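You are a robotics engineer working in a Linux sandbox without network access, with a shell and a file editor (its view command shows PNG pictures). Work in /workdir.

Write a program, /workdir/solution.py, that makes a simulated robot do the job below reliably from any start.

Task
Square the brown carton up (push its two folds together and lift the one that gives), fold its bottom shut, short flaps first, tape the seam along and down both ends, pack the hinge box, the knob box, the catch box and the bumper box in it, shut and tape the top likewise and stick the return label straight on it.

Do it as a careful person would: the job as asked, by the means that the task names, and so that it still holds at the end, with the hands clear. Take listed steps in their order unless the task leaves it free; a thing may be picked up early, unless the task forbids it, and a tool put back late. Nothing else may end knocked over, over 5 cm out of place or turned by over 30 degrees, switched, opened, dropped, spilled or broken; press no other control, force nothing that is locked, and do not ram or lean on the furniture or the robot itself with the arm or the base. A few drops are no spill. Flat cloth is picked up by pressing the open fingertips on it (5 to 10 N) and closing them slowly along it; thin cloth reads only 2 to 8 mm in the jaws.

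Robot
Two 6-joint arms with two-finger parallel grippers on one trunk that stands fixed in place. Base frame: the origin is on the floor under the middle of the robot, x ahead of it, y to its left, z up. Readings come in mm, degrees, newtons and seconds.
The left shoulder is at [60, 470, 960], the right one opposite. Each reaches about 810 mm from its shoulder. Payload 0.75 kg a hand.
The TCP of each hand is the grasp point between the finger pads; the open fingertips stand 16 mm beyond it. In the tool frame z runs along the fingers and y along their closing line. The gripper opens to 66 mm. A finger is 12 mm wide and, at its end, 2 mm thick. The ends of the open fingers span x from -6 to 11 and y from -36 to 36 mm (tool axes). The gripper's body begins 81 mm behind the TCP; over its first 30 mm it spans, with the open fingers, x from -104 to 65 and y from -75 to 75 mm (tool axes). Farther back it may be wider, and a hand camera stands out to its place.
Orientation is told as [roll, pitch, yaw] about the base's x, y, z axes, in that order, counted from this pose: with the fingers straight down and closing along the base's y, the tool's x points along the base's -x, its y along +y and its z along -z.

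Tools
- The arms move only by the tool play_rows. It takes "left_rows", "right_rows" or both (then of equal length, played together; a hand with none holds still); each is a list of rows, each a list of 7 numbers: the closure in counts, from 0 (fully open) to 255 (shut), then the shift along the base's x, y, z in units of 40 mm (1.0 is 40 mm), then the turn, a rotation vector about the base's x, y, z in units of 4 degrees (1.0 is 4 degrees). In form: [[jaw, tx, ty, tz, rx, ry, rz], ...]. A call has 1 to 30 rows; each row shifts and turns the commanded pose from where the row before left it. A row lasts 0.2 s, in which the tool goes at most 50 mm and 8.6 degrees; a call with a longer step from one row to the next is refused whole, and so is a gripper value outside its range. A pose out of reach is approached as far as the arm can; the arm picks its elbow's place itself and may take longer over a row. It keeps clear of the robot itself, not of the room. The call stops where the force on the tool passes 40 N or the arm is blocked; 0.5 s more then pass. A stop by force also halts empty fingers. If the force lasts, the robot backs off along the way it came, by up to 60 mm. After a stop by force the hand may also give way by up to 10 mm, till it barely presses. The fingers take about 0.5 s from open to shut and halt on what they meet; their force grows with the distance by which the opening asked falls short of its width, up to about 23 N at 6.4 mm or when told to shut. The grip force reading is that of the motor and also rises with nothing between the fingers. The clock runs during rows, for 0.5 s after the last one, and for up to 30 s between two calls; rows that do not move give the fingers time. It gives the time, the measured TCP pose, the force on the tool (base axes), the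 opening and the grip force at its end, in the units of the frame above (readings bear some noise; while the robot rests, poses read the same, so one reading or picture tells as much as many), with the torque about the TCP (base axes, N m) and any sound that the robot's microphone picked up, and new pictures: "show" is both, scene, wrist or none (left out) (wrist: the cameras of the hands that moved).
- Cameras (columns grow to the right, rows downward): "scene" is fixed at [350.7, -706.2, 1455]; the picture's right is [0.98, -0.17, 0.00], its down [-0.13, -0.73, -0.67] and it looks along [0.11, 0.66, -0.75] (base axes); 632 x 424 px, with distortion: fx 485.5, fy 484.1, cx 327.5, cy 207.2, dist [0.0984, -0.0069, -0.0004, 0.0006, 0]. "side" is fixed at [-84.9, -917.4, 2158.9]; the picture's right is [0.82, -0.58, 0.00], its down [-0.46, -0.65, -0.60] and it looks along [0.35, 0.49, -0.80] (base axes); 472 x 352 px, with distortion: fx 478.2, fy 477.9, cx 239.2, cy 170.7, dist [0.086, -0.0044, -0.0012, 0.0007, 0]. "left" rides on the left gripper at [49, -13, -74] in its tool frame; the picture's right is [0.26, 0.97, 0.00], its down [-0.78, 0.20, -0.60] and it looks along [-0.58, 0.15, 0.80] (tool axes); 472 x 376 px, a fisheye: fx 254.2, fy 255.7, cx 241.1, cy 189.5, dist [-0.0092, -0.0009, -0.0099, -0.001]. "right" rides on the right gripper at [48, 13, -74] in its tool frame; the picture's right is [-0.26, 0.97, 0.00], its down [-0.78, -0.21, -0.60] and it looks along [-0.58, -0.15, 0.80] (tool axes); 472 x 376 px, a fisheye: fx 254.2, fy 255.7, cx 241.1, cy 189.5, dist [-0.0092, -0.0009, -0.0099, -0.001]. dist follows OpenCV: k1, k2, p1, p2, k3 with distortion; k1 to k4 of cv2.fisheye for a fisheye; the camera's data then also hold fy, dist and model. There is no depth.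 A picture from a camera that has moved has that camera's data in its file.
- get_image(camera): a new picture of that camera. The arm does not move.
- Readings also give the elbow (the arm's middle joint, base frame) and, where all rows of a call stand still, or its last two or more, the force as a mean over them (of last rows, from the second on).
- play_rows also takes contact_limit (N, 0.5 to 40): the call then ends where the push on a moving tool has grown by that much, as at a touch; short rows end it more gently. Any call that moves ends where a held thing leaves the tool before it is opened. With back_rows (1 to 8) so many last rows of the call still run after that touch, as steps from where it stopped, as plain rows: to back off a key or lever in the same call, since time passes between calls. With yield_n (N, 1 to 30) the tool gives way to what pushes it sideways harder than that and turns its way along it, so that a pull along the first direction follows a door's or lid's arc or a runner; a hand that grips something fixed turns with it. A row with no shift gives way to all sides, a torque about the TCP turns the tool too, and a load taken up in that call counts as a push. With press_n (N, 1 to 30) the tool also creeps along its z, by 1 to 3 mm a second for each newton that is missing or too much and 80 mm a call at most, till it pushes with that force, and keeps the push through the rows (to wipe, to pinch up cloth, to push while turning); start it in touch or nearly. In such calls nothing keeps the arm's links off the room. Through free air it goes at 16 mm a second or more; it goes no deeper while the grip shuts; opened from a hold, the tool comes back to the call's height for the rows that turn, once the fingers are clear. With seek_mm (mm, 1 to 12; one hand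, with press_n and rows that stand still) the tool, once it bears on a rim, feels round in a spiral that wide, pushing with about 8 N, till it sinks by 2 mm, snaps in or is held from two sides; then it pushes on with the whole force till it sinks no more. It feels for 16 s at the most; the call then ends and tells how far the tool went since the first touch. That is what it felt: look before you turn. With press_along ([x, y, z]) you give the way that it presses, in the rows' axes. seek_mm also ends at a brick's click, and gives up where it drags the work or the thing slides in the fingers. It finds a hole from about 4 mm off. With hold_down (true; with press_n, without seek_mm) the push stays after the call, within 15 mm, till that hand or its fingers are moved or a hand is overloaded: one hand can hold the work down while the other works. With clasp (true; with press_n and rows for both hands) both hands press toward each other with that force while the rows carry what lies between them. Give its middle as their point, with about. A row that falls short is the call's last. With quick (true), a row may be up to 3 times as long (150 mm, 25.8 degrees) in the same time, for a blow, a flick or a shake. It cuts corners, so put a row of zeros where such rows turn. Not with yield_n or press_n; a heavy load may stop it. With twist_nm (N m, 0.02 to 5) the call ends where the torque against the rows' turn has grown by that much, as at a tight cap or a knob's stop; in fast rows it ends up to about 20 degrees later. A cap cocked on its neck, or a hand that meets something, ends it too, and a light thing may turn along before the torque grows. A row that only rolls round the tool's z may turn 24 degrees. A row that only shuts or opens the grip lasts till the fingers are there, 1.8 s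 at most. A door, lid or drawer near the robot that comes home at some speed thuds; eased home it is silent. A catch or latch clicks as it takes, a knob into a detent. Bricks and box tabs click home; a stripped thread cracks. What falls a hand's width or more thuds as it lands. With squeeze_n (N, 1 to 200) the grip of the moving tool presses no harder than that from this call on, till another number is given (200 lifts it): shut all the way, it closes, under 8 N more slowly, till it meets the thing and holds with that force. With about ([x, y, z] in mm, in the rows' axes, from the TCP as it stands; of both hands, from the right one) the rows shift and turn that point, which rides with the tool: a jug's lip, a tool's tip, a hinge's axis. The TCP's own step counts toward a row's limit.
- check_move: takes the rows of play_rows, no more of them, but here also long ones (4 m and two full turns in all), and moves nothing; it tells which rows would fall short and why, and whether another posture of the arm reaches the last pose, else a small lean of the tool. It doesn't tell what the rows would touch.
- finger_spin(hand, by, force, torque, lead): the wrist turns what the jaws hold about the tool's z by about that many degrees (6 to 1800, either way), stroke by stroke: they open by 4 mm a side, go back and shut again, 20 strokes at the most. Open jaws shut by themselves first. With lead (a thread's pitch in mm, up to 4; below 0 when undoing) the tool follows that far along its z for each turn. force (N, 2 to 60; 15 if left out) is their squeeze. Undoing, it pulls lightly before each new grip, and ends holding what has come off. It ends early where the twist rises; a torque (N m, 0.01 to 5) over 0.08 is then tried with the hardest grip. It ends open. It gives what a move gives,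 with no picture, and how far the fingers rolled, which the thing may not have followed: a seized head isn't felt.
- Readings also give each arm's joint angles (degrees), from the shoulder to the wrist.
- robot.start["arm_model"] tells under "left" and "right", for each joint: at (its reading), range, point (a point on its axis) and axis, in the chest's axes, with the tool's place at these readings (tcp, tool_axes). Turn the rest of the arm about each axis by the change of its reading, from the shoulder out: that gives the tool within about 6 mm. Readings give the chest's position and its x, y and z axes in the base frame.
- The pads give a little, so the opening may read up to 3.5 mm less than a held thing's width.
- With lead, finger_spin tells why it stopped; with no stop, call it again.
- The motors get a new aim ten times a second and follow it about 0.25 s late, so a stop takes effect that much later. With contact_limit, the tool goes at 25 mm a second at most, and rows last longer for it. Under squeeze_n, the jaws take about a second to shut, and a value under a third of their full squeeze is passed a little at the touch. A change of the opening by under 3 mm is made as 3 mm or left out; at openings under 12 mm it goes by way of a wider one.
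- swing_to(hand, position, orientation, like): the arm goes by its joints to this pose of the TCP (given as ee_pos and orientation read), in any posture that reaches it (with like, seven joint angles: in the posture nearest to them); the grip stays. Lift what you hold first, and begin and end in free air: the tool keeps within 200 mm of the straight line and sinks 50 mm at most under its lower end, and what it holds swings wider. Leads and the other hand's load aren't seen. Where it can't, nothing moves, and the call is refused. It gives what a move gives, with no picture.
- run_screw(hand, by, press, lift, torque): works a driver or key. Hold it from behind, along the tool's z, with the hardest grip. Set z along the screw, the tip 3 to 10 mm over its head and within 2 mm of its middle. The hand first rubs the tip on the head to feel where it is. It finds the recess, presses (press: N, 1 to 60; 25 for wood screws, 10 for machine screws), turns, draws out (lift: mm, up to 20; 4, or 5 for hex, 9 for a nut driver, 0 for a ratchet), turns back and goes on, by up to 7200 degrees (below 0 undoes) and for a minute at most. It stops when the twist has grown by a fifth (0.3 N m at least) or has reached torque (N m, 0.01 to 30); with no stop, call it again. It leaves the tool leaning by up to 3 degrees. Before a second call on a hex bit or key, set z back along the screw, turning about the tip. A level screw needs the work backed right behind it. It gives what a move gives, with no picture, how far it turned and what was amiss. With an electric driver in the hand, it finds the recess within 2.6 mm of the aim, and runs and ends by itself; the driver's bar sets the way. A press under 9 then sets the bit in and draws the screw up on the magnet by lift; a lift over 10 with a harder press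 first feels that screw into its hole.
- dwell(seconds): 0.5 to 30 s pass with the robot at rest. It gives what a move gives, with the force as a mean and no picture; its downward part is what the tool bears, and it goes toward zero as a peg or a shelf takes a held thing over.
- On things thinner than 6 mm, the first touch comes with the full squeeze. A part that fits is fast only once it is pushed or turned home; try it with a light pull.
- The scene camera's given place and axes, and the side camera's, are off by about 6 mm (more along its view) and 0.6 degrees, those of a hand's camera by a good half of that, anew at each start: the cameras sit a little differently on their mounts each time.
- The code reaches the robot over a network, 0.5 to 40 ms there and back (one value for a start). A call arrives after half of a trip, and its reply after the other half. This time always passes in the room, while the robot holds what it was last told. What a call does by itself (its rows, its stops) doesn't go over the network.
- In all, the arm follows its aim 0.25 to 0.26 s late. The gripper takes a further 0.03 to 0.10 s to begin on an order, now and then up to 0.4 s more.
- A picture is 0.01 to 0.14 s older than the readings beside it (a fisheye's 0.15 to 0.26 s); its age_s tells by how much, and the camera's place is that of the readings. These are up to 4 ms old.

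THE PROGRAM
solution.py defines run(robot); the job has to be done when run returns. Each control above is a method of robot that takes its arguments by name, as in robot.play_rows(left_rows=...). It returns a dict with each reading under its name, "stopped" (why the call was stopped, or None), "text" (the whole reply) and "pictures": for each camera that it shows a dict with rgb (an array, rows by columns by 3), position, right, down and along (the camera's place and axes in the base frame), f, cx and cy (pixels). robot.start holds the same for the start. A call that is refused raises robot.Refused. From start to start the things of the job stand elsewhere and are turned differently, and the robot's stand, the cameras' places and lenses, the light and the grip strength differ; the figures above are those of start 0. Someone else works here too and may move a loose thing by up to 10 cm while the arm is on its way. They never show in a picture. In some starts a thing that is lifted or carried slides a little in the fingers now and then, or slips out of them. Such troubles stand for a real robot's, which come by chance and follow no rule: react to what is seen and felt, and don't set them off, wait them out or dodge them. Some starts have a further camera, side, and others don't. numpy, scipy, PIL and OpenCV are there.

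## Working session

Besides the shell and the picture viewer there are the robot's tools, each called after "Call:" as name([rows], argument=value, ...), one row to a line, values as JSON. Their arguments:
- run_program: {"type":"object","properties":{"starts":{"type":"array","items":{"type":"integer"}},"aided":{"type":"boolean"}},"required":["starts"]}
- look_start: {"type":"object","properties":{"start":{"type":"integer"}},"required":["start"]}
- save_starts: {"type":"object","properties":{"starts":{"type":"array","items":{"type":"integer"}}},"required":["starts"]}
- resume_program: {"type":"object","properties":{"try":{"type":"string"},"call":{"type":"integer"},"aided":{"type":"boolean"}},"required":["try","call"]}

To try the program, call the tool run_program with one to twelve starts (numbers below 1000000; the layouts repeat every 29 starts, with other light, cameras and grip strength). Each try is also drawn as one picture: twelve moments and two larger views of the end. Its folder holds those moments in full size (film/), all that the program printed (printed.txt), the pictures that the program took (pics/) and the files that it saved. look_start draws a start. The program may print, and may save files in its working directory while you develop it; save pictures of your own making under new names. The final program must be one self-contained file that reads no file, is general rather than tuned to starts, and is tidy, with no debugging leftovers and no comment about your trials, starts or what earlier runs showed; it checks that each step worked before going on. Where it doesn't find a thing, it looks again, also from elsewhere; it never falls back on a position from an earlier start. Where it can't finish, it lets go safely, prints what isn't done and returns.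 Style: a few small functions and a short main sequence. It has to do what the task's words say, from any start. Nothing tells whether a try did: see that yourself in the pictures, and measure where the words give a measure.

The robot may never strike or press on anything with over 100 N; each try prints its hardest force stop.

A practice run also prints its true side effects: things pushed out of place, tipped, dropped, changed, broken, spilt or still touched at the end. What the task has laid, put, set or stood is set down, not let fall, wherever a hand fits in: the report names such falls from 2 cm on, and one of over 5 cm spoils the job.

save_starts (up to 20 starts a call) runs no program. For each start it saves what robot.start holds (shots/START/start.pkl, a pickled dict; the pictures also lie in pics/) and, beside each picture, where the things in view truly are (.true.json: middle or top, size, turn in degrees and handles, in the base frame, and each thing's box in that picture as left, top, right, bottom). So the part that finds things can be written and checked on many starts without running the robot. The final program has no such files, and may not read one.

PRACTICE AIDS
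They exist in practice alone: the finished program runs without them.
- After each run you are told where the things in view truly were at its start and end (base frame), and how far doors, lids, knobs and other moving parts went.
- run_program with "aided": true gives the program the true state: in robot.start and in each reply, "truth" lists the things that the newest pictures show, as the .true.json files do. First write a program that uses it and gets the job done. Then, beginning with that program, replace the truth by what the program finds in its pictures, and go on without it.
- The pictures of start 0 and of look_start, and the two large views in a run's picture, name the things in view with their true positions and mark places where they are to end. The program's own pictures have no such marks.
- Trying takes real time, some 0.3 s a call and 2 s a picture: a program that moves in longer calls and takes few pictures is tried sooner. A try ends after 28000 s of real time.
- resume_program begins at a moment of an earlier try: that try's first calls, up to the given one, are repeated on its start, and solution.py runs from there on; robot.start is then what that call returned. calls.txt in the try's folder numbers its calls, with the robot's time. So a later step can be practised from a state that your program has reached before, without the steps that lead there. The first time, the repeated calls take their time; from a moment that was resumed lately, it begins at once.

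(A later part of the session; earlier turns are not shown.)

```bash
cd /workdir && cat s/3rig.py s/4job.py s/5boxes.py
```

```text
# ---------------------------------------------------------------- moving and looking

class Hand:
    """One arm: its pose as read, the reading aimed at, and the command that should bring that reading about."""

    def __init__(self, name, calibration):
        self.name, self.calibration, self.jaw = name, calibration, OPEN

    def corrected(self, p, R, sign=1):
        return nudged(self.name, p, R, sign * self.calibration.of(self.name)[6:])

    @property
    def pose(self):
        return self.corrected(*self.reading)

    @property
    def aim(self):
        return self.corrected(*self.target)

    def tip(self, aside=0.0):
        p, R = self.pose
        return p + TIP * R[:, 2] + np.sign(R[2, 1]) * aside * R[:, 1]

    def read(self, reply, anew):
        R = Rotation.from_euler("xyz", reply[self.name + "_orientation"], degrees=True).as_matrix() @ tool(0, 0)
        self.reading, self.width = (vec(*reply[self.name + "_ee_pos"]), R), reply[self.name + "_gripper_width"]
        self.force = vec(*reply[self.name + "_contact_force"])
        if anew:
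            self.target, self.drift = self.reading, np.zeros(3)
            self.command = self.lead(*self.aim, self.jaw)

    def trim(self, off):
        """What the hand is off its aim in free air goes into the next command."""
        self.command = (self.command[0] + off, *self.command[1:])

    def lead(self, p, R, jaw):
        """Makes the pose the hand's aim, and gives the command that allows for the joints' errors, sag and friction."""
        before, self.target, self.jaw = joints(self.name, *self.target), self.corrected(p, R, -1), jaw
        q = joints(self.name, *self.target)
        self.drift = np.clip(self.drift + (q - before)[:3] / 0.15, -1, 1)
        load = 6.6 * sin(q[1] + 11.3) + 4.0 * sin(q[1] + q[2])
        extra = vec(0.1, 0.28 + 0.06 * load, 0.42) * self.drift - vec(0, 0.25 + 0.11 * load, 0.45)
        return (*nudged(self.name, *self.target, np.r_[extra, 0, 0, 0]), jaw)


def split(poses, goals, length, angle):
    """Steps from the poses to the goals, as many for every hand, within a length, an angle and what shoulder and elbow do with ease."""
    n = 1
    for h in goals:
        (p, R), (p1, R1) = poses[h][:2], goals[h][:2]
        a, b = joints(h.name, p, R), joints(h.name, p1, R1)
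        n = int(np.ceil(max(n, np.linalg.norm(p1 - p) / length, np.linalg.norm(rotvec(R1 @ R.T)) / angle,
                            abs(b[1] - a[1]) / np.interp(b[1], (25, 55), (7, 4)), abs(b[2] - a[2]) / 9)))
    between = lambda a, b, k: (a[0] + k * (b[0] - a[0]), spun(k * rotvec(b[1] @ a[1].T)) @ a[1], b[2])
    return [{h: between(poses[h], goals[h], k / n) for h in goals} for k in range(1, n + 1)]


def flight(hand, goal, floor):
    """Way points that rise, cross joint by joint with all of the hand above the floor height, and come down on the goal."""
    lifted = lambda pose: within_reach(hand.name, *above(*pose[:2], floor))
    a, b = (joints(hand.name, *lifted(pose)) for pose in (hand.aim, goal))
    way = [lifted(posed(hand.name, a + (b - a) * k)) for k in np.linspace(0, 1, 7)]
    return way[:1] + [(*pose, *goal[2:]) for pose in way[1:]] + [goal]


class Rig:
    """The two arms and the cameras."""

    def __init__(self, robot):
        self.robot, self.calibration = robot, Calibration()
        self.left, self.right = self.hands = Hand("left", self.calibration), Hand("right", self.calibration)
        self.note(robot.start, True)
        self.first = [(h.name, robot.start["pictures"][h.name], self.calibration, h.reading) for h in self.hands]
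        self.fixed = [camera for camera in CAMERAS[2:] if camera in robot.start["pictures"]]

    def note(self, reply, anew=False):
        self.reply = reply
        for hand in self.hands:
            hand.read(reply, anew)

    def look(self, *cameras):
        readings = {hand.name: hand.reading for hand in self.hands}
        return [View(name, self.robot.get_image(camera=name)["pictures"][name], self.calibration, readings.get(name)) for name in cameras]

    def move(self, paths, speed=150.0, spin=35.0, rest=0, **options):
        """The hands go through their way points (TCP, axes[, jaw]) together. Gives the sounds heard meanwhile."""
        paths = {h: [path] if isinstance(path, tuple) else path for h, path in paths.items()}
        steps, heard = [{h: h.command for h in paths}], ""
        for i in range(max(map(len, paths.values()))):
            goals = {h: (*path[min(i, len(path) - 1)], h.jaw)[:3] for h, path in paths.items()}
            for step in split({h: h.aim for h in paths}, goals, 0.2 * speed, 0.2 * spin):
                steps += split(steps[-1], {h: h.lead(*step[h]) for h in paths}, 49.0, 8.4)
        steps += steps[-1:] * rest
        for first in range(0, len(steps) - 1, 30):
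            part, rows = steps[first:first + 31], {}
            for h in paths:
                poses, h.command = [step[h] for step in part], part[-1][h]
                rows[h.name + "_rows"] = [[int(b[2]), *((b[0] - a[0]) / 40).tolist(), *(rotvec(b[1] @ a[1].T) / 4).tolist()]
                                          for a, b in zip(poses, poses[1:])]
            try:
                reply = self.robot.play_rows(**rows, **options)
            except self.robot.Refused as refusal:
                reply = {**self.reply, "stopped": str(refusal)}
            short = re.findall(r"short by ([\d.]+) mm and ([\d.]+) degrees", reply["text"])
            off = max(np.linalg.norm(reply[h.name + "_ee_pos"] - h.command[0]) for h in paths)
            stop = reply["stopped"] or ("out of reach" if any(float(mm) > 12 or float(deg) > 6 or off > 45 for mm, deg in short) else None)
            self.note(reply, bool(stop))
            if stop:
                raise Failed(f"a move was stopped: {stop}")
            heard += reply.get("heard") or ""
        return heard

    def settle(self, paths, speed=150.0, spin=35.0):
        """A move that comes to rest in free air."""
        self.move(paths, speed, spin, rest=2)
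        for hand in paths:
            hand.trim(hand.reading[0] - hand.target[0])

    def fly(self, goals, floor=195):
        self.settle({h: flight(h, goal, floor) for h, goal in goals.items()}, 220, 42)

    def shift(self, hand, by, **options):
        p, R = hand.aim
        self.move({hand: (p + by, R)}, **options)

    def grip(self, hand, jaw, rest=2, **options):
        self.move({hand: (*hand.aim, jaw)}, rest=rest, **options)

    def wait(self, seconds):
        self.note(self.robot.dwell(seconds=seconds))


def gaze(target, distance, azimuth, tilt, roll=0.0):
    """The hand's pose that has a target well in view of its camera, beside the fingers."""
    R = tool(azimuth, tilt, roll)
    return target - R @ vec(48 - distance * sin(15), 0, distance * cos(15) - 74), R


# ---------------------------------------------------------------- finding the things

# Pairs of looks at the table, for the left and the right hand: target x and y, distance, azimuth, tilt and roll.
SURVEY = [((600, 170, 340, -25, 12, 0), (450, 0, 380, 65, 32, -20)), ((430, 200, 360, -5, 15, -30), (440, -170, 360, 40, 8, 35)),
          ((430, -20, 370, -85, 22, -35), (470, -330, 380, -20, 20, -35)), ((440, -160, 380, -45, 32, 20), (520, -520, 400, -5, 0, 0))]
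SHIFTS = np.array([(0, 0, 0), (-40, 60, 0), (-100, -40, 0)])  # for looking again from elsewhere
HOME = {"left": (vec(340, 300, 1020), tool(-35, 15)), "right": (vec(340, -380, 1020), tool(35, 15))}


class Job(Rig):
    """The robot, and what is known of the things on the table."""

    def __init__(self, robot):
        super().__init__(robot)
        self.boxes, self.attempt = {}, 0
        self.carton = self.gun = self.feeder = self.table = self.spot = self.gun_rest = self.held = None

    def things(self, *but):
        return [F for F in (*self.boxes.values(), self.carton, self.gun, self.feeder) if F not in but]

    def inside(self, points):
        """How far the points keep from the table's edge."""
        return min(cv2.pointPolygonTest(self.table, tuple(p[:2]), True) for p in points)

    def park(self, *hands):
        away = {h: (*HOME[h.name], OPEN) for h in hands if np.linalg.norm(h.aim[0] - HOME[h.name][0]) > 5}
        if away:
            self.fly(away)

    def look_round(self, shift):
        views = []
        for pair in SURVEY:
            self.fly({h: (*above(*gaze(vec(x, y, TABLE) + shift, *rest), 195), OPEN) for h, (x, y, *rest) in zip(self.hands, pair)})
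            views += self.look("left", "right")
        return views + self.look(*self.fixed)


def sure(fit, share=0.7, least=15):
    return fit.share > share and fit.agreed > least


def find_flat(views, near=None):
    guess, span = ((450, -250, -85), 300) if near is None else (near.pose, 130)
    fit = find(flat_carton, ["card"], guess, views, span, range(-45, 46, 10), reaches=(40, 30, 22, 14, 8, 5, 5))
    if sure(fit, 0.75, 80):
        fit.learn()
        return Frame(*fit.values, (372, 254, 13))


def find_box(name, views, near=None):
    """A box as it lies: on its bottom or, after a fall, on a side or an end."""
    length, width, height = BOXES[name]
    guess, span = ((450, 60, 0), 340) if near is None else (near.pose, 130)
    best = None
    for size in ((length, width, height), (length, height, width), (width, height, length)):
        fit = find(box_shape(*size), BOX_PAINTS[name], guess, views, span, range(0, 180, 20), tries=9)
        if best is None or fit.score > best[0].score:
            best = fit, size
        if sure(fit, 0.85):
            break
    if sure(best[0]):
        if len(views) > 2:
            best[0].learn()
        return Frame(*best[0].values, best[1])


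def find_gun(views, near=None):
    guess, span, turns = ((480, -480, 0), 300, 180) if near is None else (near.pose, 130, 72)
    fits = {side: find(lying_gun(side), ["blue"], guess, views, span, range(-turns, turns, 12), hiding=("dark", "white")[:1 + (side < 0)])
            for side in (1, -1)}
    side = max(fits, key=lambda side: fits[side].score)
    if sure(fits[side]):
        F = Frame(*fits[side].values, (307, 125, 58))
        F.side = side
        return F


def find_feeder(views, near=None, span=130):
    """The feeder with the end of the label that stands out from it, found by that label."""
    guess, span = ((600, 170, -90), 260) if near is None else (near.moved(0, -15).pose, span)
    fit = find(label_shape(75), ["white"], guess, views, span, range(-45, 46, 15), hiding=())
    if sure(fit, 0.3, 20):
        return Frame(*fit.values).moved(0, 15, (120, 144, 77))


def find_table(views):
    """The outline of the table's top."""
    grid = np.dstack([*np.mgrid[150:800:5, -900:600:5], np.full((130, 300), TABLE)])
    seen = sum(sample(view.shows(["table"]), view.pixels(grid)) > 0 for view in views)
    return cv2.convexHull(np.float32(grid[cv2.morphologyEx(np.uint8(seen > 1), cv2.MORPH_OPEN, np.ones((7, 7))) > 0][:, :2]))


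def survey(job):
    """Looks the table over with both hands, which also calibrates them, till everything is found."""
    for shift in SHIFTS:
        views = job.look_round(shift) + [View(*taken) for taken in job.first if not shift.any()]
        job.carton = find_flat(views)
        job.boxes = {name: find_box(name, views) for name in BOXES}
        job.carton, job.gun, job.feeder = find_flat(views, job.carton), find_gun(views), find_feeder(views)
        if None not in job.things():
            job.table, job.gun_rest = find_table(views), job.gun
            return
    raise Failed("not all things were found on the table")


# ---------------------------------------------------------------- carrying boxes

def grasp(box, flip, tilt, lean=0.0, ahead=0.0, floor=0.0):
    """The hand astride a box, which it takes across its width near the top, with the fingers tilted along its length."""
    way, height = heading(box.yaw + flip), max(box.size[2] - 17, 7 + 0.3 * abs(lean))
    return at_tip(box.at(0, 0, floor + height) + (ahead + 14 * sin(tilt)) * way, turn(way, lean) @ tool(box.yaw + flip, tilt))


def raised(pose, by):
    return (pose[0] + by * UP, *pose[1:])


def drawn_back(pose, by):
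    return (pose[0] - by * pose[1][:, 2], *pose[1:])


def merit(hand, pose, things):
    """How easy a pose is for the arm, and how clear of the table and the things."""
    points = cloud(*pose)
    return 2 * min(slack(hand.name, *pose), 10) + min(clearance(points, things), points[:len(BODY), 2].min() - TABLE, 12)


def free_places(job, name):
    """The best free places for a box on the left part of the table, with their worth."""
    box = job.boxes[name]
    others = [F.moved(0, 0, F.size + (0, 30, 0)) for F in job.things(box)]

    def worth(F):
        points = F.moved(0, 0, F.size + (0, 10, 0)).footprint()
        least = points[:, 1].min()
        wish = 2 * min(least - 130, 0) + 0.03 * min(least, 230) - 0.01 * F.c[0] + 3 * abs(F.u[1])
        return 2 * min(clearance(points, others), 8) + 2 * min(job.inside(points[[0, 4, -5, -1]]) - 8, 0) + wish
    places = [Frame(x, y, yaw, box.size) for x in range(290, 590, 15) for y in range(160, 360, 10) for yaw in (-90, -45, 0)]
    return sorted(((worth(F), F) for F in places), key=lambda place: -place[0])[:40]


def plan_carry(job, name, places):
    """The merit of the left hand's best way to carry a box to one of the places, that place, and the grasps at both ends."""
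    hand, box, things = job.left, job.boxes[name], job.things(job.boxes[name])
    holds = [(flip, tilt, lean) for flip in (0, 180) for tilt in (0, 12, 24, 36) for lean in (0, -8, 8)]
    holds = sorted(((merit(hand, grasp(box, *h), things) - 0.1 * h[1] - 0.4 * abs(h[2]), h) for h in holds), key=lambda h: -h[0])[:5]
    plans = [(first + worth + merit(hand, grasp(F, flip, *h[1:]), things), F, grasp(box, *h), grasp(F, flip, *h[1:]))
             for first, h in holds for worth, F in places for flip in (0, 180)]
    return max(plans, key=lambda plan: plan[0])


def hover(job, hand, pose, floor):
    """Brings the hand to where its camera sees what it would grasp at this pose, and gives that picture."""
    job.fly({hand: (*within_reach(hand.name, *above(*drawn_back(pose, 135), 75)), OPEN)}, floor)
    return job.look(hand.name)


def search(job, finder):
    """Looks for a thing that isn't where it was."""
    for shift in SHIFTS:
        found = finder(job.look_round(shift))
        if found:
            job.park(*job.hands)
            return found
    raise Failed("a thing is no longer to be found")


def holding(hand, width):
    return width - 7 < hand.width < width + 4


def lies_there(view, name, box):
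    """Whether the picture shows the box's paints where its top should be."""
    top = box.moved(0, 0, 0.7 * box.size).footprint() + box.size[2] * UP
    seen = sample(view.shows(BOX_PAINTS[name]), view.pixels(top[None]))
    say('   there', name, (seen > 0).sum(), (seen < 0).sum())
    return seen.sum() > 0


def pick_box(job, hand, name, pose_for, floor):
    """Looks at a box from above its grasp, and takes it. False if it lies elsewhere or wasn't caught."""
    before = job.boxes[name]
    box = find_box(name, hover(job, hand, pose_for(before), floor), before)
    job.boxes[name] = box or search(job, lambda views: find_box(name, views))
    if not box or np.linalg.norm(box.c - before.c) > 25 or abs(wrap(box.yaw - before.yaw, 0, 180)) > 15 or any(box.size != before.size):
        return False
    pose = pose_for(Frame(*box.pose[:2], wrap(box.yaw, before.yaw, 180), box.size))
    if clearance(cloud(*pose), job.things(box)) < min(clearance(cloud(*pose_for(before)), job.things(box)), 0) - 3:
        return False
    job.settle({hand: within_reach(hand.name, *raised(pose, 45))})
    if not lies_there(*job.look(hand.name), name, box):
        return False
    job.move({hand: pose}, speed=70)
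    if hand.pose[0][2] < pose[0][2] + 8:
        job.grip(hand, SHUT)
    if not holding(hand, box.size[1]):
        job.grip(hand, OPEN)
    job.move({hand: within_reach(hand.name, *raised(pose, 65))}, speed=100)
    return holding(hand, box.size[1])


def carry(job, name, places):
    """The left hand takes a box to one of the places, which a function gives."""
    hand = job.left
    job.park(job.right)
    for _ in range(8):
        before = job.boxes[name]
        _, place, taken, put = plan_carry(job, name, places())
        follow = lambda F: (F.at(*before.of(taken[0])), turn(UP, F.yaw - before.yaw) @ taken[1])
        if slack("left", *taken) < 6 or clearance(cloud(*taken), job.things(before)) < -2:
            draw_nearer(job, name)
        elif pick_box(job, hand, name, follow, 90 + job.carton.size[2]):
            job.fly({hand: within_reach(hand.name, *raised(put, 55))}, 105)
            if holding(hand, before.size[1]):
                job.move({hand: raised(put, -1)}, speed=70)
                job.grip(hand, OPEN)
                job.move({hand: within_reach(hand.name, *raised(put, 50))})
                job.boxes[name] = place
                return
    raise Failed(f"the {name} box could not be moved")


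def pressing(hand, track):
    """The hand's easiest way along a track for its shut fingertips."""
    ways = [[at_tip(p, tool(bearing(p - SHOULDER[hand.name]), tilt), SHUT) for p in track] for tilt in (0, 12, 24, 36, 44)]
    return max(ways, key=lambda way: min(ease(hand.name, way), 12))


def drag(job, tracks):
    """Presses one hand or both on a thing, and slides it over the table along their tracks."""
    ways = {h: pressing(h, track) for h, track in tracks.items()}
    job.park(*set(job.hands) - set(ways))
    job.fly({h: raised(way[0], 35) for h, way in ways.items()}, 110)
    job.move({h: raised(way[0], 1) for h, way in ways.items()}, speed=80)
    job.move(ways, speed=60, rest=2, press_n=6, press_along=[0, 0, -1])
    job.settle({h: raised(way[-1], 45) for h, way in ways.items()})


def draw_nearer(job, name):
    """Slides a box along a free way towards the left arm. It is pressed behind its middle, lest it tip."""
    box = job.boxes[name]
    after = lambda by: Frame(*(box.pose + by), box.size)
    room = lambda by: min(clearance(after(k * by).footprint(), job.things(box)) for k in (0.3, 0.6, 1, 1.2))
    by = max((90 * heading(a) for a in range(60, 220, 10)), key=lambda by: min(room(by), 15) + min(job.inside([box.c + by]), 70)
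             - 0.2 * np.linalg.norm(box.c + by - SHOULDER["left"]))
    track = box.at(0, 0, box.size[2]) + np.outer((-0.13, 0.87), by)
    drag(job, {max(job.hands, key=lambda h: ease(h.name, pressing(h, track))): track})
    job.park(*job.hands)
    job.fly({job.left: gaze(box.c + by, 380, bearing(box.c + by - SHOULDER["left"]), 30)})
    job.boxes[name] = find_box(name, job.look("left"), after(by)) or search(job, lambda views: find_box(name, views))


def make_room(job):
    """Moves the boxes that lie where the carton is handled to the left, the easiest first."""
    for _ in BOXES:
        names = [name for name, box in job.boxes.items() if box.footprint()[:, 1].min() < 120]
        if names:
            name = max(names, key=lambda n: plan_carry(job, n, free_places(job, n))[0] + 0.02 * job.boxes[n].c[1])
            carry(job, name, lambda: free_places(job, name))
```

```bash
cd /workdir && cat s/6carton.py s/7flaps.py
```

```text
# ---------------------------------------------------------------- squaring the carton

def wedging(F, lean, w=-137, z=0):
    """The shut left fingers at the flat carton's near edge, where the lower layer stands out a little."""
    return at_tip(F.at(-60, w, z), tool(F.yaw + 90, 43, 90) @ turn((0, 1, 0), -lean), SHUT)


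def lifting(F, twist, tilt, roll):
    """The right hand's lower finger beside the right fold, against it, on the arc that this fold makes, and away again."""
    arc = [(33 + 142 * cos(a), 2 + 142 * sin(a)) for a in (0, 12, 25, 40, 55, 70, 85, 100, 115, 128, 138)]
    return [at_tip(F.at(s, -62, z), tool(F.yaw + 180 - twist, tilt, roll), OPEN, aside=-33) for s, z in [(201, 0), *arc, (15, 168), (115, 180)]]


def plan_square(job, F):
    """The merit of squaring the carton at this place, and the best lean of the left hand and way of the right."""
    things = job.things(job.carton)
    left = max((merit(job.left, wedging(F, lean, -125, 0), things) - 0.1 * abs(lean - 15), lean) for lean in (10, 20, 30))
    ways = [(lifting(F, twist, tilt, roll), 0.1 * abs(twist - 20) + 0.2 * abs(tilt - 40)) for twist in (20, 40, 0) for tilt in (40, 32) for roll in (90, -90)]
    right = max(((min(merit(job.right, way[0], things), 12 + 2 * ease("right", way[:12:5])) - cost, way) for way, cost in ways), key=lambda w: w[0])
    room = gap(F.moved(-25, 5, F.size + (50, 10, 0)), things)
    firm = job.inside([F.at(-60, -137, 0), F.at(201, -62, 0)])
    behind = max(632, job.table[..., 0].min() + 385) - F.footprint()[:, 0].max()
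    return min(left[0], right[0], 15 + room, 10 + firm, 25 + behind), left[1], right[1]


def turning(A, B):
    return [[A.towards(B, k).at(s, w, 10) for k in np.linspace(0, 1, 4)] for s, w in ((-155, -45), (140, 0))]


def plan_slide(job, goal):
    """The merit of the best place to which the right hand slides the flat carton before both turn it to the goal, and that place."""
    F, things = job.carton, job.things(job.carton)

    def worth(via):
        room = min(gap(a.towards(b, k), things) for a, b in ((F, via), (via, goal)) for k in (0.3, 0.5, 0.7, 0.9))
        return min(room, 15) + 3 * min(ease("left", pressing(job.left, turning(via, goal)[0][:1])), 4) - 5 * (via is not F)
    vias = [Frame(*goal.at(s, w, 0)[:2], F.yaw, F.size) for s in (-50, -25, 0, 25) for w in (-50, -25, 0)]
    return max(((worth(via), via) for via in [F] + vias), key=lambda plan: plan[0])


def see_flat(job, near):
    job.fly({job.right: (*gaze(near.c, 360, bearing(near.c - SHOULDER["right"]), 10), OPEN)})
    job.carton = find_flat(job.look("right", *job.fixed), near) or search(job, find_flat)


def bring_round(job):
    """Slides and turns the flat carton to where both hands can work on it."""
    places = [Frame(x, y, yaw, job.carton.size) for x in range(430, 500, 15) for y in range(-300, -50, 25) for yaw in (-102, -110, -118)]
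    best, goal = max(((min(plan_square(job, F)[0], 25) - 0.01 * np.linalg.norm(F.pose - (450, -170, -105)), F) for F in places), key=lambda p: p[0])
    for tries in range(7):
        F = job.carton
        if plan_square(job, F)[0] > best - 6 - 2 * tries:
            return
        via = plan_slide(job, goal)[1]
        if np.linalg.norm(via.c - F.c) > 15:
            drag(job, {job.right: [F.at(0, 0, 11), via.at(0, 0, 11)]})
        else:
            via = goal
            drag(job, dict(zip(job.hands, turning(F, goal))))
            job.park(job.left)
        see_flat(job, via)
    raise Failed("the flat carton could not be brought within reach")


def touch(job, poses):
    """How much higher than reckoned each hand meets the table at its pose."""
    job.settle({h: raised(pose, 7) for h, pose in poses.items()}, 80)
    job.move({h: h.aim for h in poses}, rest=9, press_n=3, press_along=[0, 0, -1])
    heights = {h: h.pose[0][2] - pose[0][2] for h, pose in poses.items()}
    job.settle({h: raised(pose, heights[h] + 12) for h, pose in poses.items()}, 80)
    return heights


def square(job):
    """The left hand holds the lower layer down, while the right pushes the other fold towards it and lifts that till the creases have set."""
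    left, right = job.hands
    _, lean, way = plan_square(job, job.carton)
    job.fly({left: raised(wedging(job.carton, lean), 130), right: raised(way[0], 130)}, 110)
    before, F = job.carton, find_flat(job.look("left", "right"), job.carton)
    if not F or np.linalg.norm(F.pose - before.pose) > 15:
        raise Failed("the flat carton has moved")
    job.carton, (_, lean, way) = F, plan_square(job, F)
    heights = touch(job, {left: wedging(F, lean), right: way[0]})
    way, edge = [raised(pose, heights[right]) for pose in way], lambda w, z: wedging(F, lean, w, heights[left] + z)
    job.move({left: edge(-137, 6), right: raised(way[0], 7)}, speed=40, rest=1)
    tell(job, 'lev', F)
    job.move({left: edge(-114, 6)}, speed=40, rest=1)
    tell(job, 'in', F, 'l')
    job.move({left: pushing("left", edge(-114, 3.5), 2 * F.v - 10 * UP)}, speed=20, rest=2)
    tell(job, 'pressed %.1f' % (left.tip()[2] - TABLE - heights[left]), F, 'l')
    if not 1.2 < left.tip()[2] - TABLE - heights[left] < 6.5:
        raise Failed("the left fingers missed the carton's lower layer")
    job.move({right: [raised(way[1], 3), *way[2:4]]}, speed=45, rest=1)
    tell(job, '25', F)
    job.carton = F.moved(-75, 10, (227, 254, 157))
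    job.move({right: way[4:11]}, speed=100)
    with suppress(Failed):  # the carton may go no farther
        job.move({right: way[11]}, speed=30)
    job.wait(12)
    tell(job, '135', F)
    job.move({right: way[12:]})
    job.move({left: [edge(-118, 12), edge(-150, 30), edge(-160, 120)]})
    tell(job, 'off', F)


# ---------------------------------------------------------------- standing the carton up

# How far the upper flaps (near, far, left, right) are folded in.
UNFOLDED, WIDE_OPEN, AJAR, SHUT_TOP = (0, 0, 0, 0), (0, -46, 0, 0), (53, 53, 90, 90), (90, 90, 90, 90)


def find_lying(views, near, end):
    """The squared carton on its front wall, with its far end this far from the middle of its walls."""
    fit = find(lambda x, y, yaw, angle: lying_carton(x, y, yaw, angle, end), CARD, (*near.pose, 90), views, 130, range(-40, 41, 10), (8,))
    if sure(fit, 0.75, 40) and abs(fit.values[3] - 90) < 15:
        return Frame(*fit.values[:3], (227, 254, 157))


def find_upright(views, near, top, *states):
    """The standing carton, whose upper flaps are about as in one of the states."""
    fit = max((find(upright_carton, CARD, (*near.pose, 0, top, *state), views, 130, range(-40, 41, 10), (4, 1, 10, 10, 10, 10), tries=1)
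               for state in states), key=lambda fit: fit.score)
    if sure(fit, 0.7, 40):
        F = Frame(*fit.values[:2], fit.values[2] + fit.values[3] / 2, (227, 157, top))
        F.flaps = fit.values[5:]
        return F


def watching(job, hand, height):
    """From where the left hand sees the carton's left end, and the right hand its near side."""
    return (*gaze(job.carton.at(0, 0, height - 60), 370, *((-50, 35) if hand is job.left else (45, 28))), OPEN)


def view_carton(job, height):
    job.fly({h: watching(job, h, height) for h in job.hands}, height + 40)
    return job.look("left", "right", *job.fixed)


def see_lying(job, end):
    found = find_lying(view_carton(job, 157), job.carton, end)
    job.carton = found or job.carton
    return found


def see_upright(job, top, *states):
    for _ in range(2):
        found = find_upright(view_carton(job, top + 76), job.carton, top, *states)
        if found:
            job.carton = found
            return found
        job.carton = job.carton.towards(job.spot, 1)
    raise Failed("the carton is not seen standing")


def work_spot(job):
    """Where both hands reach all of the standing carton."""
    def worth(F):
        room, firm = gap(F, job.things(job.carton)), job.inside([F.at(-113, -78, 0)])
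        return min(room, 20) + min(firm + 54, 0) - 0.2 * np.linalg.norm(F.pose - (380, -80, -50))
    return max((Frame(x, y, -50, (227, 157, 0)) for x in range(380, 411, 5) for y in range(-110, -60, 5)), key=worth)


def swinging(A, B, twist, dip, length):
    """The right hand takes the lying carton by its upper near flap, lets it hang, and stands it at B; it then is that long under the fingers."""
    def at(share, w, z, down, jaw=SHUT):
        F = A.towards(B, share)
        return F.at(5, w, z), turn(F.u, -down) @ tool(F.yaw + 90 + twist, 90, -90), jaw
    hang, before = np.hypot(length, 150), at(0, -112, 160, dip, OPEN)
    return [drawn_back(before, 55), before, at(0, -110, 180, dip), at(0, -98, 210, dip + 5), at(0, -75, min(250, hang + 10), dip + 18),
            at(0.15, -45, hang + 14, 60), at(0.55, -20, hang + 24, 68), at(1, -8, hang + 24, 76), at(1, -8, hang - 2, 76),
            at(1, 28, (hang + length) / 2 + 2, 76), at(1, 66, length - 2, 76)]


def plan_stand(A, B, length):
    ways = [(swinging(A, B, twist, dip, length), 0.2 * abs(dip - 25) + 0.1 * abs(twist - 10)) for twist in range(-20, 31, 10) for dip in (20, 30, 40)]
    return max(ways, key=lambda way: min(ease("right", way[0]), 15) - way[1])[0]


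def stand_up(job, end):
    """Stands the lying carton on its far end, which is this far from the middle of its walls."""
    hand, length = job.right, 111 + end
    way = plan_stand(job.carton, job.spot, length)
    job.park(job.left)
    job.fly({hand: way[0]}, 175)
    job.move({hand: way[1]}, speed=80)
    job.move({hand: way[2]}, speed=40, rest=2)
    tell(job, 'pinched', job.carton, 'r')
    if hand.width < 1:
        raise Failed("the fingers missed the carton's flap")
    job.move({hand: way[3:8]}, speed=110)
    job.move({hand: way[8:]}, speed=70)
    job.grip(hand, jaw_for(33))
    job.settle({hand: drawn_back(hand.aim, 55)})
    job.carton = job.spot


def clasping(job, w, *points):
    """Both hands' way points on the end walls: each is the carton's place, a height, a gap to the walls and a force.
    The fingers are rolled, as only their flanks have a hold on card."""
    def on_wall(side, end, F, z, out, force):
        pose = within_reach(side, *at_tip(F.at(end * (113 + out), w, z), tool(F.yaw + 90 + 75 * end, 41, 35 * end)))
        return pushing(side, (*pose, SHUT), -end * force * F.u)
    return {h: [on_wall(h.name, end, *point) for point in points] for h, end in zip(job.hands, (-1, 1))}


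def carry_carton(job, w, *points):
    """Clasps the carton between the shut fingertips, takes it through some places and heights, and lets it go."""
    (F, z), (G, z1) = points[0], points[-1]
    job.fly({h: way[0] for h, way in clasping(job, w, (F, z + 70, 45, 0)).items()}, z + 70)
    job.settle(clasping(job, w, (F, z, 22, 0)), 100)
    job.move(clasping(job, w, (F, z, 0, 0), (F, z, 0, 7)), speed=50, rest=1)
    tell(job, 'clasped', F)
    for point in points[1:]:
        job.move(clasping(job, w, (*point, 0, 7)), speed=60, spin=20, rest=3)
        tell(job, 'carried', F)
        if np.linalg.norm(job.left.tip() - job.right.tip()) < 215:
            raise Failed("the carton has slipped from between the hands")
    job.settle(clasping(job, w, (G, z1, 5, 0), (G, z1 + 6, 25, 0), (G, z1 + 85, 45, 0)), 80)


def lay_down(job):
    """Lifted by the near upper corners of its end walls, the carton swings over, and comes down on its far wall."""
    F = job.carton
    carry_carton(job, -45, (F, 130), (F, 195), (F, 123))
    job.carton = F.moved(0, -50, (227, 254, 157))
    if not see_lying(job, 54):
        raise Failed("the carton is not seen lying")


def line_up(job, top, *states):
    """Looks at the standing carton, and brings it to the work spot if it is not there. It is lifted if it stands on its flaps."""
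    for tries in range(4):
        F, z = see_upright(job, top, *states), top - 15
        span = (-150, 350) if min(F.flaps) > 35 else (-75, 75)  # the tape gun's hand goes far beyond the shut carton
        if max(np.linalg.norm(F.at(s, 0, 0) - job.spot.at(s, 0, 0)) for s in span) < 16 + 2 * tries and abs(F.yaw - job.spot.yaw) < 6:
            return F
        lift = 12 * (top > RIM)
        carry_carton(job, 0, (F, z), *[(F.towards(job.spot, k), z + lift) for k in (0, 0.5, 1)], (job.spot, z))
        job.carton = job.spot
    raise Failed("the carton could not be brought to its place")


# ---------------------------------------------------------------- folding the flaps

FOLD = (0, 60, 1), (10, 60, 4), (25, 60, 6), (45, 58, 6.5), (65, 54, 7), (80, 48, 8), (91, 48, 8)


def fold_short_flaps(job, top):
    """Each hand pushes a short flap over, and then squeezes it against its wall between the fingers till the crease has set."""
    F, ends = job.carton, dict(zip(job.hands, (-1, 1)))
    axes = {h: max((tool(F.yaw + 90 + 90 * end, 20, roll) for roll in (90, -90)), key=lambda R: -abs(joints(h.name, F.at(110 * end, 0, top), R)[5]))
            for h, end in ends.items()}

    def at(h, inwards, up, width=66):
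        return at_tip(F.at(ends[h] * (109 - inwards), 0, top - 4 + up), axes[h], jaw_for(width), aside=width / 2)
    both = lambda *points: {h: [at(h, *p) for p in points] for h in ends}
    job.fly({h: at(h, -35, 55) for h in ends}, top + 95)
    job.move(both((-3, 55), (16, 52), (37, 41), (48, 20), (49, 3), (45, -15), (40, -35, 62)), speed=70)
    tell(job, 'over', F)
    for point in ((35, -45, 50), (28, -48, 37), (21, -48, 24))[:2 if top == RIM else 3]:
        with suppress(Failed):  # the robot may take the yielding flap for a thing that has left its fingers
            job.move(both(point), speed=40, rest=2, squeeze_n=6)
    job.wait(15 if top == RIM else 10)
    tell(job, 'held', F)
    job.settle(both((38, -35), (42, -15), (42, 5), (22, 38), (-35, 60)), 100)
    job.move({h: h.aim for h in ends}, rest=1, squeeze_n=200)


def on_flap(F, hand, *points):
    """Way points for the shut fingertips on the outside of the far (left hand) or near (right hand) long flap.
    Each is an angle by which the flap is bent in, a distance from its crease and a force."""
    side, R = (1, tool(F.yaw - 45, 45)) if hand.name == "left" else (-1, tool(F.yaw + 90, 38))

    def at(angle, radius, force=0.0):
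        along, into = cos(angle) * UP - side * sin(angle) * F.v, -sin(angle) * UP - side * cos(angle) * F.v
        return pushing(hand.name, at_tip(F.at(0, side * 76.5, F.size[2]) + radius * along - 4 * into, R, SHUT), force * into)
    return [at(*point) for point in points]


def folding(angle):
    """The points that take a long flap from this angle down."""
    return [(angle - 22, 60), (angle / 2 - 10 if angle < 0 else angle - 10, 58), *[point for point in FOLD if point[0] > angle - 5]]


def fold_stiff_flap(job, hand, angle):
    """Pushes harder and harder till a long flap gives, while the other hand holds the carton down."""
    F = job.carton
    job.move({hand: on_flap(F, hand, (-60, 25), (min(angle, 0) - 22, 60), (-5, 60), (10, 60, 4))}, speed=70)
    for extra in (0, 2, 4, 6):
        job.move({hand: on_flap(F, hand, (30, 58, 6 + extra))}, speed=50, rest=1)
        say('   stiff', hand.name[0], extra, fm(F.of(hand.tip())), fm(F.of(F.c + hand.force)), state())
        if abs(F.of(hand.tip())[1]) < 57:
            break
    job.move({hand: on_flap(F, hand, *[(a, radius, force + 0.7 * extra) for a, radius, force in FOLD[3:]])}, speed=60)


def fold_long_flaps(job, top):
    """Each hand pushes a long flap over, and holds it down till the crease has set. While one begins, the other backs its wall up;
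    but the empty carton would tip, so there both begin together."""
    F, (left, right) = job.carton, job.hands
    angles = {h: min(a, 0) if a < 35 else AJAR[0] for h, a in zip((right, left), F.flaps)}
    first, second = (right, left) if angles[right] > 0 else (left, right)
    job.fly({h: on_flap(F, h, (a - 22, 66 - 0.42 * min(a, 0)))[0] for h, a in angles.items()}, top + 95)
    if angles[first] > 0:
        job.move({first: on_flap(F, first, *folding(angles[first]))}, speed=60)
        fold_stiff_flap(job, second, angles[second])
    elif top == RIM:
        way = folding(angles[first])
        job.move({second: on_flap(F, second, (-22, 40), (-22, 10), (0, -8))}, speed=70)
        job.move({first: on_flap(F, first, *way), second: on_flap(F, second, *[(0, -8, 0.6 * sum(force) * cos(a)) for a, _, *force in way])}, speed=60)
        fold_stiff_flap(job, second, angles[second])
    else:
        job.move({h: on_flap(F, h, *folding(a)) for h, a in angles.items()}, speed=60)
    job.wait(7 if min(angles.values()) > -20 else 18)
    tell(job, 'held', F)
    job.settle({h: on_flap(F, h, (80, 50, 5), (60, 56), (40, 66), (25, 95)) for h in angles}, 100)


def shut(job, top):
    """Folds the flaps that are seen to stand, short ones first."""
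    fars = (0, WIDE_OPEN[1]) if top == RIM else (0,)
    states = [(0, far, left, right) for far in fars for left in (0, 90) for right in (0, 90)] + [AJAR, SHUT_TOP, (0, 53, 90, 90), (53, 0, 90, 90)]
    for _ in range(6):
        flaps = line_up(job, top, *states).flaps
        if min(flaps[2:]) < 55:
            fold_short_flaps(job, top)
        elif min(flaps[:2]) < 35:
            fold_long_flaps(job, top)
        else:
            return
    raise Failed("the flaps do not stay folded")
```

```bash
cd /workdir && cat s/8pack.py s/8xlabel.py s/9run.py
```

```text
# ---------------------------------------------------------------- packing

FLOOR, TILT = 7.5, 20
# For each box: how far ahead of its middle it is taken, where along the carton it is set down, and where to its near side is pushed.
STOWING = {"catch": (9, -26, -67), "bumper": (6, 27, 71), "hinge": (18, -28, -22), "knob": (16, 25, None)}


def open_wide(job):
    """The right hand holds the near wall while the left bends the far flap outwards, so that a hand fits in, and then draws the carton aside."""
    F, (left, right), aside = job.carton, job.hands, Frame(395, -145, -50, job.carton.size)
    bending = lambda *points: [at_tip(F.at(0, w, RIM + up), turn(F.u, -lean) @ tool(F.yaw, 38), SHUT) for w, up, lean in points]
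    R = max((tool(F.yaw + 90, 4, roll) for roll in (90, -90)), key=lambda R: slack("right", F.at(0, -74, RIM), R))
    job.park(left)
    job.fly({right: (F.at(0, -79, RIM + 110), R, OPEN)}, RIM + 100)
    job.move({right: (F.at(0, -74, RIM + 9), R)}, speed=100)
    job.grip(right, SHUT)
    job.fly({left: bending((55, 100, 10))[0]}, RIM + 100)
    tell(job, 'pinched', F)
    job.move({left: bending((55, 62, 10), (80, 58, 10), (112, 44, 18), (132, 18, 25), (135, 0, 25))}, speed=55)
    job.wait(6)
    tell(job, 'out', F)
    job.settle({left: bending((120, 40, 25), (95, 110, 20))}, 100)
    job.move({right: (aside.at(0, -74, RIM + 9), turn(UP, aside.yaw - F.yaw) @ R)}, speed=70)
    job.grip(right, jaw_for(33))
    job.settle({right: drawn_back(right.aim, 105)})
    job.carton = aside
    if see_upright(job, RIM, UNFOLDED, WIDE_OPEN).flaps[1] > -30:
        raise Failed("the far flap is not bent outwards")


def taking(name, box, floor=0.0, lean=0.0):
    """The right hand's grasp of a box for packing."""
    return grasp(box, 180 * (abs(wrap(box.yaw - 55)) > 90), TILT, lean, STOWING[name][0], floor)


def handy(job, name, F):
    """How well the right hand can take a box from this place."""
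    carton = job.carton.moved(0, 25, (227, 207, RIM + 76))
    things = [carton, *job.things(job.boxes[name], job.carton)]
    return merit(job.right, taking(name, F), things) + 2 * min(gap(F, things) - 10, 0) + 2 * min(job.inside(F.footprint()[[0, 4, -5, -1]]) - 8, 0)


def handing_places(job, name):
    places = [Frame(x, y, yaw, job.boxes[name].size) for x in range(290, 480, 15) for y in range(40, 150, 10) for yaw in (40, 55, 70)]
    return sorted(((handy(job, name, F) - 0.01 * np.linalg.norm(F.pose - (350, 90, 60)), F) for F in places), key=lambda place: -place[0])[:20]


def over_floor(job, name, s, up):
    """The right hand's pose that holds a box this far along the carton, and this high above its floor. It leans away from an end wall."""
    F, lean = job.carton, 0.6 * (np.clip(s, -28, 28) - s)
    return taking(name, Frame(*F.at(s, 31 - STOWING[name][0], 0)[:2], F.yaw + 90, job.boxes[name].size), FLOOR + up, lean)


def push_aside(job, name):
    """The shut fingers push a box towards its end wall. The left hand backs that wall up if it can, or else the carton may slide along."""
    F, (left, right), push = job.carton, job.hands, STOWING[name][2]
    way, backing = np.sign(push), [at_tip(F.at(s, 0, z), tool(F.yaw - 35, 58), SHUT) for s, z in ((-160, 140), (-140, 80), (-115, 80))]
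    track = [(-8 * way, 52, 0), (-8 * way, 17, 5), ((push - 8 * way) / 2, 17, 20), (push, 17, 25), (push - 12 * way, 25, 20), (0, 60, 0)]
    job.grip(right, SHUT)
    if way < 0:
        job.fly({left: backing[0]}, 140)
        job.move({left: backing[1:]}, speed=90)
    job.move({right: [at_tip(F.at(s, 30, z), turn(F.v, -way * lean) @ tool(F.yaw + 90, TILT)) for s, z, lean in track]}, speed=70)
    inbox(job, name, 'pushed')
    if way < 0:
        job.move({left: backing[1::-1]})


def packed(job, name):
    """Whether the box's paint shows inside the carton."""
    F = job.carton
    job.settle({job.right: (*gaze(F.at(0, 25, 20), 300, F.yaw + 90, 0), OPEN)})
    views = job.look("right", *job.fixed)
    job.carton = F = find_upright(views, F, RIM, WIDE_OPEN) or F
    pixels = views[0].pixels(np.array([[F.at(s, w, 35) for s in range(-108, 109, 2)] for w in range(-72, 73, 2)]))
    say('   packed', name, *[f"{n[0]}:{4 * (sample(views[0].shows(BOX_PAINTS[n][:1]), pixels) > 0).sum()}" for n in BOXES])
    return (sample(views[0].shows(BOX_PAINTS[name][:1]), pixels) > 0).sum() > 60


def stow(job, name):
    """Lowers the held box into the carton, lets it go on the floor and pushes it aside. Tells whether it is then seen there."""
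    hand, size, (_, s, push) = job.right, job.boxes[name].size, STOWING[name]
    at = lambda s, up: over_floor(job, name, s, up)
    if push and size[1] < BOXES[name][1]:  # a box on its side would catch on the edge of the short flap below
        s = 45 * np.sign(s)
    job.fly({hand: at(0, 205)}, 215)
    F = find_upright(job.look("right", *job.fixed), job.carton, RIM, WIDE_OPEN)
    if not F:
        raise Failed("the carton is not seen below the box")
    job.carton = F
    job.settle({hand: at(0, 190)})
    inbox(job, name, 'over')
    if not holding(hand, size[1]):
        return packed(job, name)
    job.settle({hand: [at(0, 110), at(0.3 * s, 62), at(s, 48)]}, 90)
    inbox(job, name, 'in')
    job.move({hand: at(s, -2)}, speed=50, rest=1)
    inbox(job, name, 'down')
    job.grip(hand, jaw_for(min(size[1] + 10, 66)))
    job.move({hand: at(s, 32)}, speed=80)
    inbox(job, name, 'free')
    if push:
        push_aside(job, name)
    job.move({hand: [at(0, 70), (*at(0, 190), OPEN)]})
    return packed(job, name)


def pack_box(job, name):
    """The left hand brings a box to where the right hand takes it."""
    for _ in range(6):
        if clearance(job.boxes[name].c[None], [job.carton]) < 0:
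            break
        if handy(job, name, job.boxes[name]) < handing_places(job, name)[0][0] - 12:
            carry(job, name, lambda: handing_places(job, name))
        job.park(job.left)
        if pick_box(job, job.right, name, lambda box: taking(name, box), 195) and stow(job, name):
            break
    else:
        raise Failed(f"the {name} box could not be packed")
    del job.boxes[name]


# ---------------------------------------------------------------- the label

LABEL_TILT, BITE, BESIDE = 60, 14, 36


def peeling(job, w, z, jaw=SHUT):
    """The left fingers at the end of the label that stands out from the feeder."""
    return at_tip(job.feeder.at(0, w - 72, 75 + z), tool(job.feeder.yaw + 90, LABEL_TILT, 90), jaw)


def take_label(job):
    """The left hand pinches the label's end, and peels it off."""
    hand, views = job.left, []
    job.park(job.right)
    for w, z, go in ((-70, 130, lambda path: job.fly(path, 130)), (-50, 60, job.settle)):
        go({hand: peeling(job, w, z, OPEN)})
        views += job.look("left")
    job.feeder = find_feeder(views, job.feeder) or search(job, find_feeder)
    job.fly({hand: peeling(job, -40, 50, jaw_for(28))}, 60)
    job.settle({hand: peeling(job, -22, 2, jaw_for(28))}, 90)
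    job.move({hand: peeling(job, BITE, -1, jaw_for(28))}, speed=40, rest=1)
    job.move({hand: peeling(job, BITE, 5)}, rest=3)
    label_tell(job, 'shut', job.feeder)
    job.move({hand: [peeling(job, BITE - 5, 20), peeling(job, BITE - 20, 50)]}, speed=40)
    job.settle({hand: peeling(job, -50, 140)}, 80)
    label_tell(job, 'off', job.feeder)
    if find_feeder(job.look("left", *job.fixed), job.feeder, 20):
        raise Failed("the label is still on its feeder")


def lay_label(job):
    """The left hand lays the label on the far flap, free end first, and lets go while the right holds it down. The right then dabs it on."""
    F, (left, right) = job.carton, job.hands
    held = lambda s, z, jaw=SHUT: at_tip(F.at(s, BESIDE, RIM + z), tool(F.yaw, LABEL_TILT, 90), jaw)
    on = lambda s, w, z, force=0: pushing("right", at_tip(F.at(s, BESIDE + w, RIM + z), tool(F.yaw + 130, 30), SHUT), -force * UP)
    dab = lambda s, w: [on(s, w, 14), on(s, w, 0, 6), on(s, w, 0, 6), on(s, w, 14)]
    job.fly({left: held(-15, 110)}, RIM + 60)
    job.move({left: [held(-15, 68), held(-24, 55), held(-35, 35), held(-40, 20), held(-42, 12)]}, speed=35, rest=1)
    label_tell(job, 'down', F)
    job.fly({right: on(35, 0, 40)}, RIM + 40)
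    job.move({right: dab(35, 0) + dab(20, 0) + dab(5, 0)[:-1]}, speed=60, rest=1)
    job.move({left: held(-42, 11, jaw_for(14))}, speed=30, rest=2)
    job.move({left: [held(s, z, jaw_for(14)) for s, z in ((-85, 12), (-110, 25), (-130, 70))]}, speed=35)
    label_tell(job, 'back', F)
    job.move({right: [on(5, 0, 14), *[way for w in (0, -24, 24) for s in range(48, -49, -16) for way in dab(s, w)], on(-48, 24, 60)]}, speed=90)
    label_tell(job, 'wiped', F)


def label_top(job):
    """The carton is drawn aside, which leaves room before the feeder."""
    hand = np.vstack([cloud(*peeling(job, w, 0)) for w in (-22, 0)])
    job.spot = max((Frame(400, y, -49, job.carton.size) for y in (-190, -197, -204)), key=lambda F: min(clearance(hand, [F]), 10))
    persist(job, line_up, RIM, SHUT_TOP)
    persist(job, take_label)
    lay_label(job)
    views = view_carton(job, RIM + 40)
    F = find_upright(views, job.carton, RIM, SHUT_TOP) or job.carton
    fit = find(label_shape(RIM + 2), ["white"], F.moved(0, BESIDE).pose + (0, 0, 90), views, 50, range(-20, 21, 10), hiding=())
    say('   label', fm(F.of(vec(*fit.values[:2], 0))[:2]), '%.1f %.2f/%d' % (fit.values[2] - F.yaw - 90, fit.share, fit.agreed))
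    if not sure(fit, 0.3, 20) or abs(wrap(fit.values[2] - F.yaw - 90, 0, 180)) > 8:
        raise Failed("the label is not seen straight on the carton")


# ---------------------------------------------------------------- the job

def withdraw(job):
    """Sets down what a hand still holds, and takes both hands away."""
    for hand in job.hands:
        with suppress(Failed):
            if hand.width > 8 and hand.jaw == SHUT:
                for _ in range(4):
                    job.move({hand: hand.pose}, rest=28, press_n=3, press_along=[0, 0, -1])
                    job.note(job.reply, True)
                job.grip(hand, OPEN)
            elif hand.width > 0.8:
                job.grip(hand, min(hand.jaw, jaw_for(25)))
            job.settle({hand: [drawn_back(hand.aim, 25), within_reach(hand.name, *above(*drawn_back(hand.aim, 25), 190))]}, 100)
    with suppress(Failed):
        job.park(*job.hands)


def persist(job, step, *args):
    """Does a step; where it goes wrong, the hands draw back and it is begun anew."""
    outer = job.attempt
    try:
        for attempt in range(4):
            job.attempt = attempt
            try:
                return step(job, *args)
            except Failed as trouble:
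                if attempt == 3:
                    raise
                print(f"Trying again: {trouble}.")
                withdraw(job)
    finally:
        job.attempt = outer


def square_up(job):
    if job.attempt and see_lying(job, 127):
        return
    see_flat(job, job.carton)
    bring_round(job)
    flat = job.carton
    square(job)
    if not see_lying(job, 127):
        job.carton = flat
        raise Failed("the carton is not square")


def set_upright(job, end, top):
    job.spot = work_spot(job)
    if see_lying(job, end):
        stand_up(job, end)
    line_up(job, top, UNFOLDED)


def turn_over(job):
    persist(job, lay_down)
    persist(job, set_upright, 54, RIM)


def pack(job):
    persist(job, open_wide)
    for name in BOXES:
        persist(job, pack_box, name)


STEPS = {"find the things": survey,
         "clear the work place": lambda job: persist(job, make_room),
         "square the carton": lambda job: persist(job, square_up),
         "stand it bottom up": lambda job: persist(job, set_upright, 127, RIM + FLAP),
         "shut and tape the bottom": lambda job: persist(job, tape, RIM + FLAP),
         "turn it over": turn_over,
         "pack the boxes": pack,
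         "shut and tape the top": lambda job: persist(job, tape, RIM),
         "stick the label on": label_top}


def run(robot):
    job, steps = Job(robot), list(STEPS)
    try:
        while steps:
            STEPS[steps[0]](job)
            del steps[0]
        job.park(*job.hands)
        print("The carton is packed, taped and labelled.")
    except Failed as trouble:
        withdraw(job)
        print(f"Gave up because {trouble}. Not done: {', '.join(steps)}.")
```

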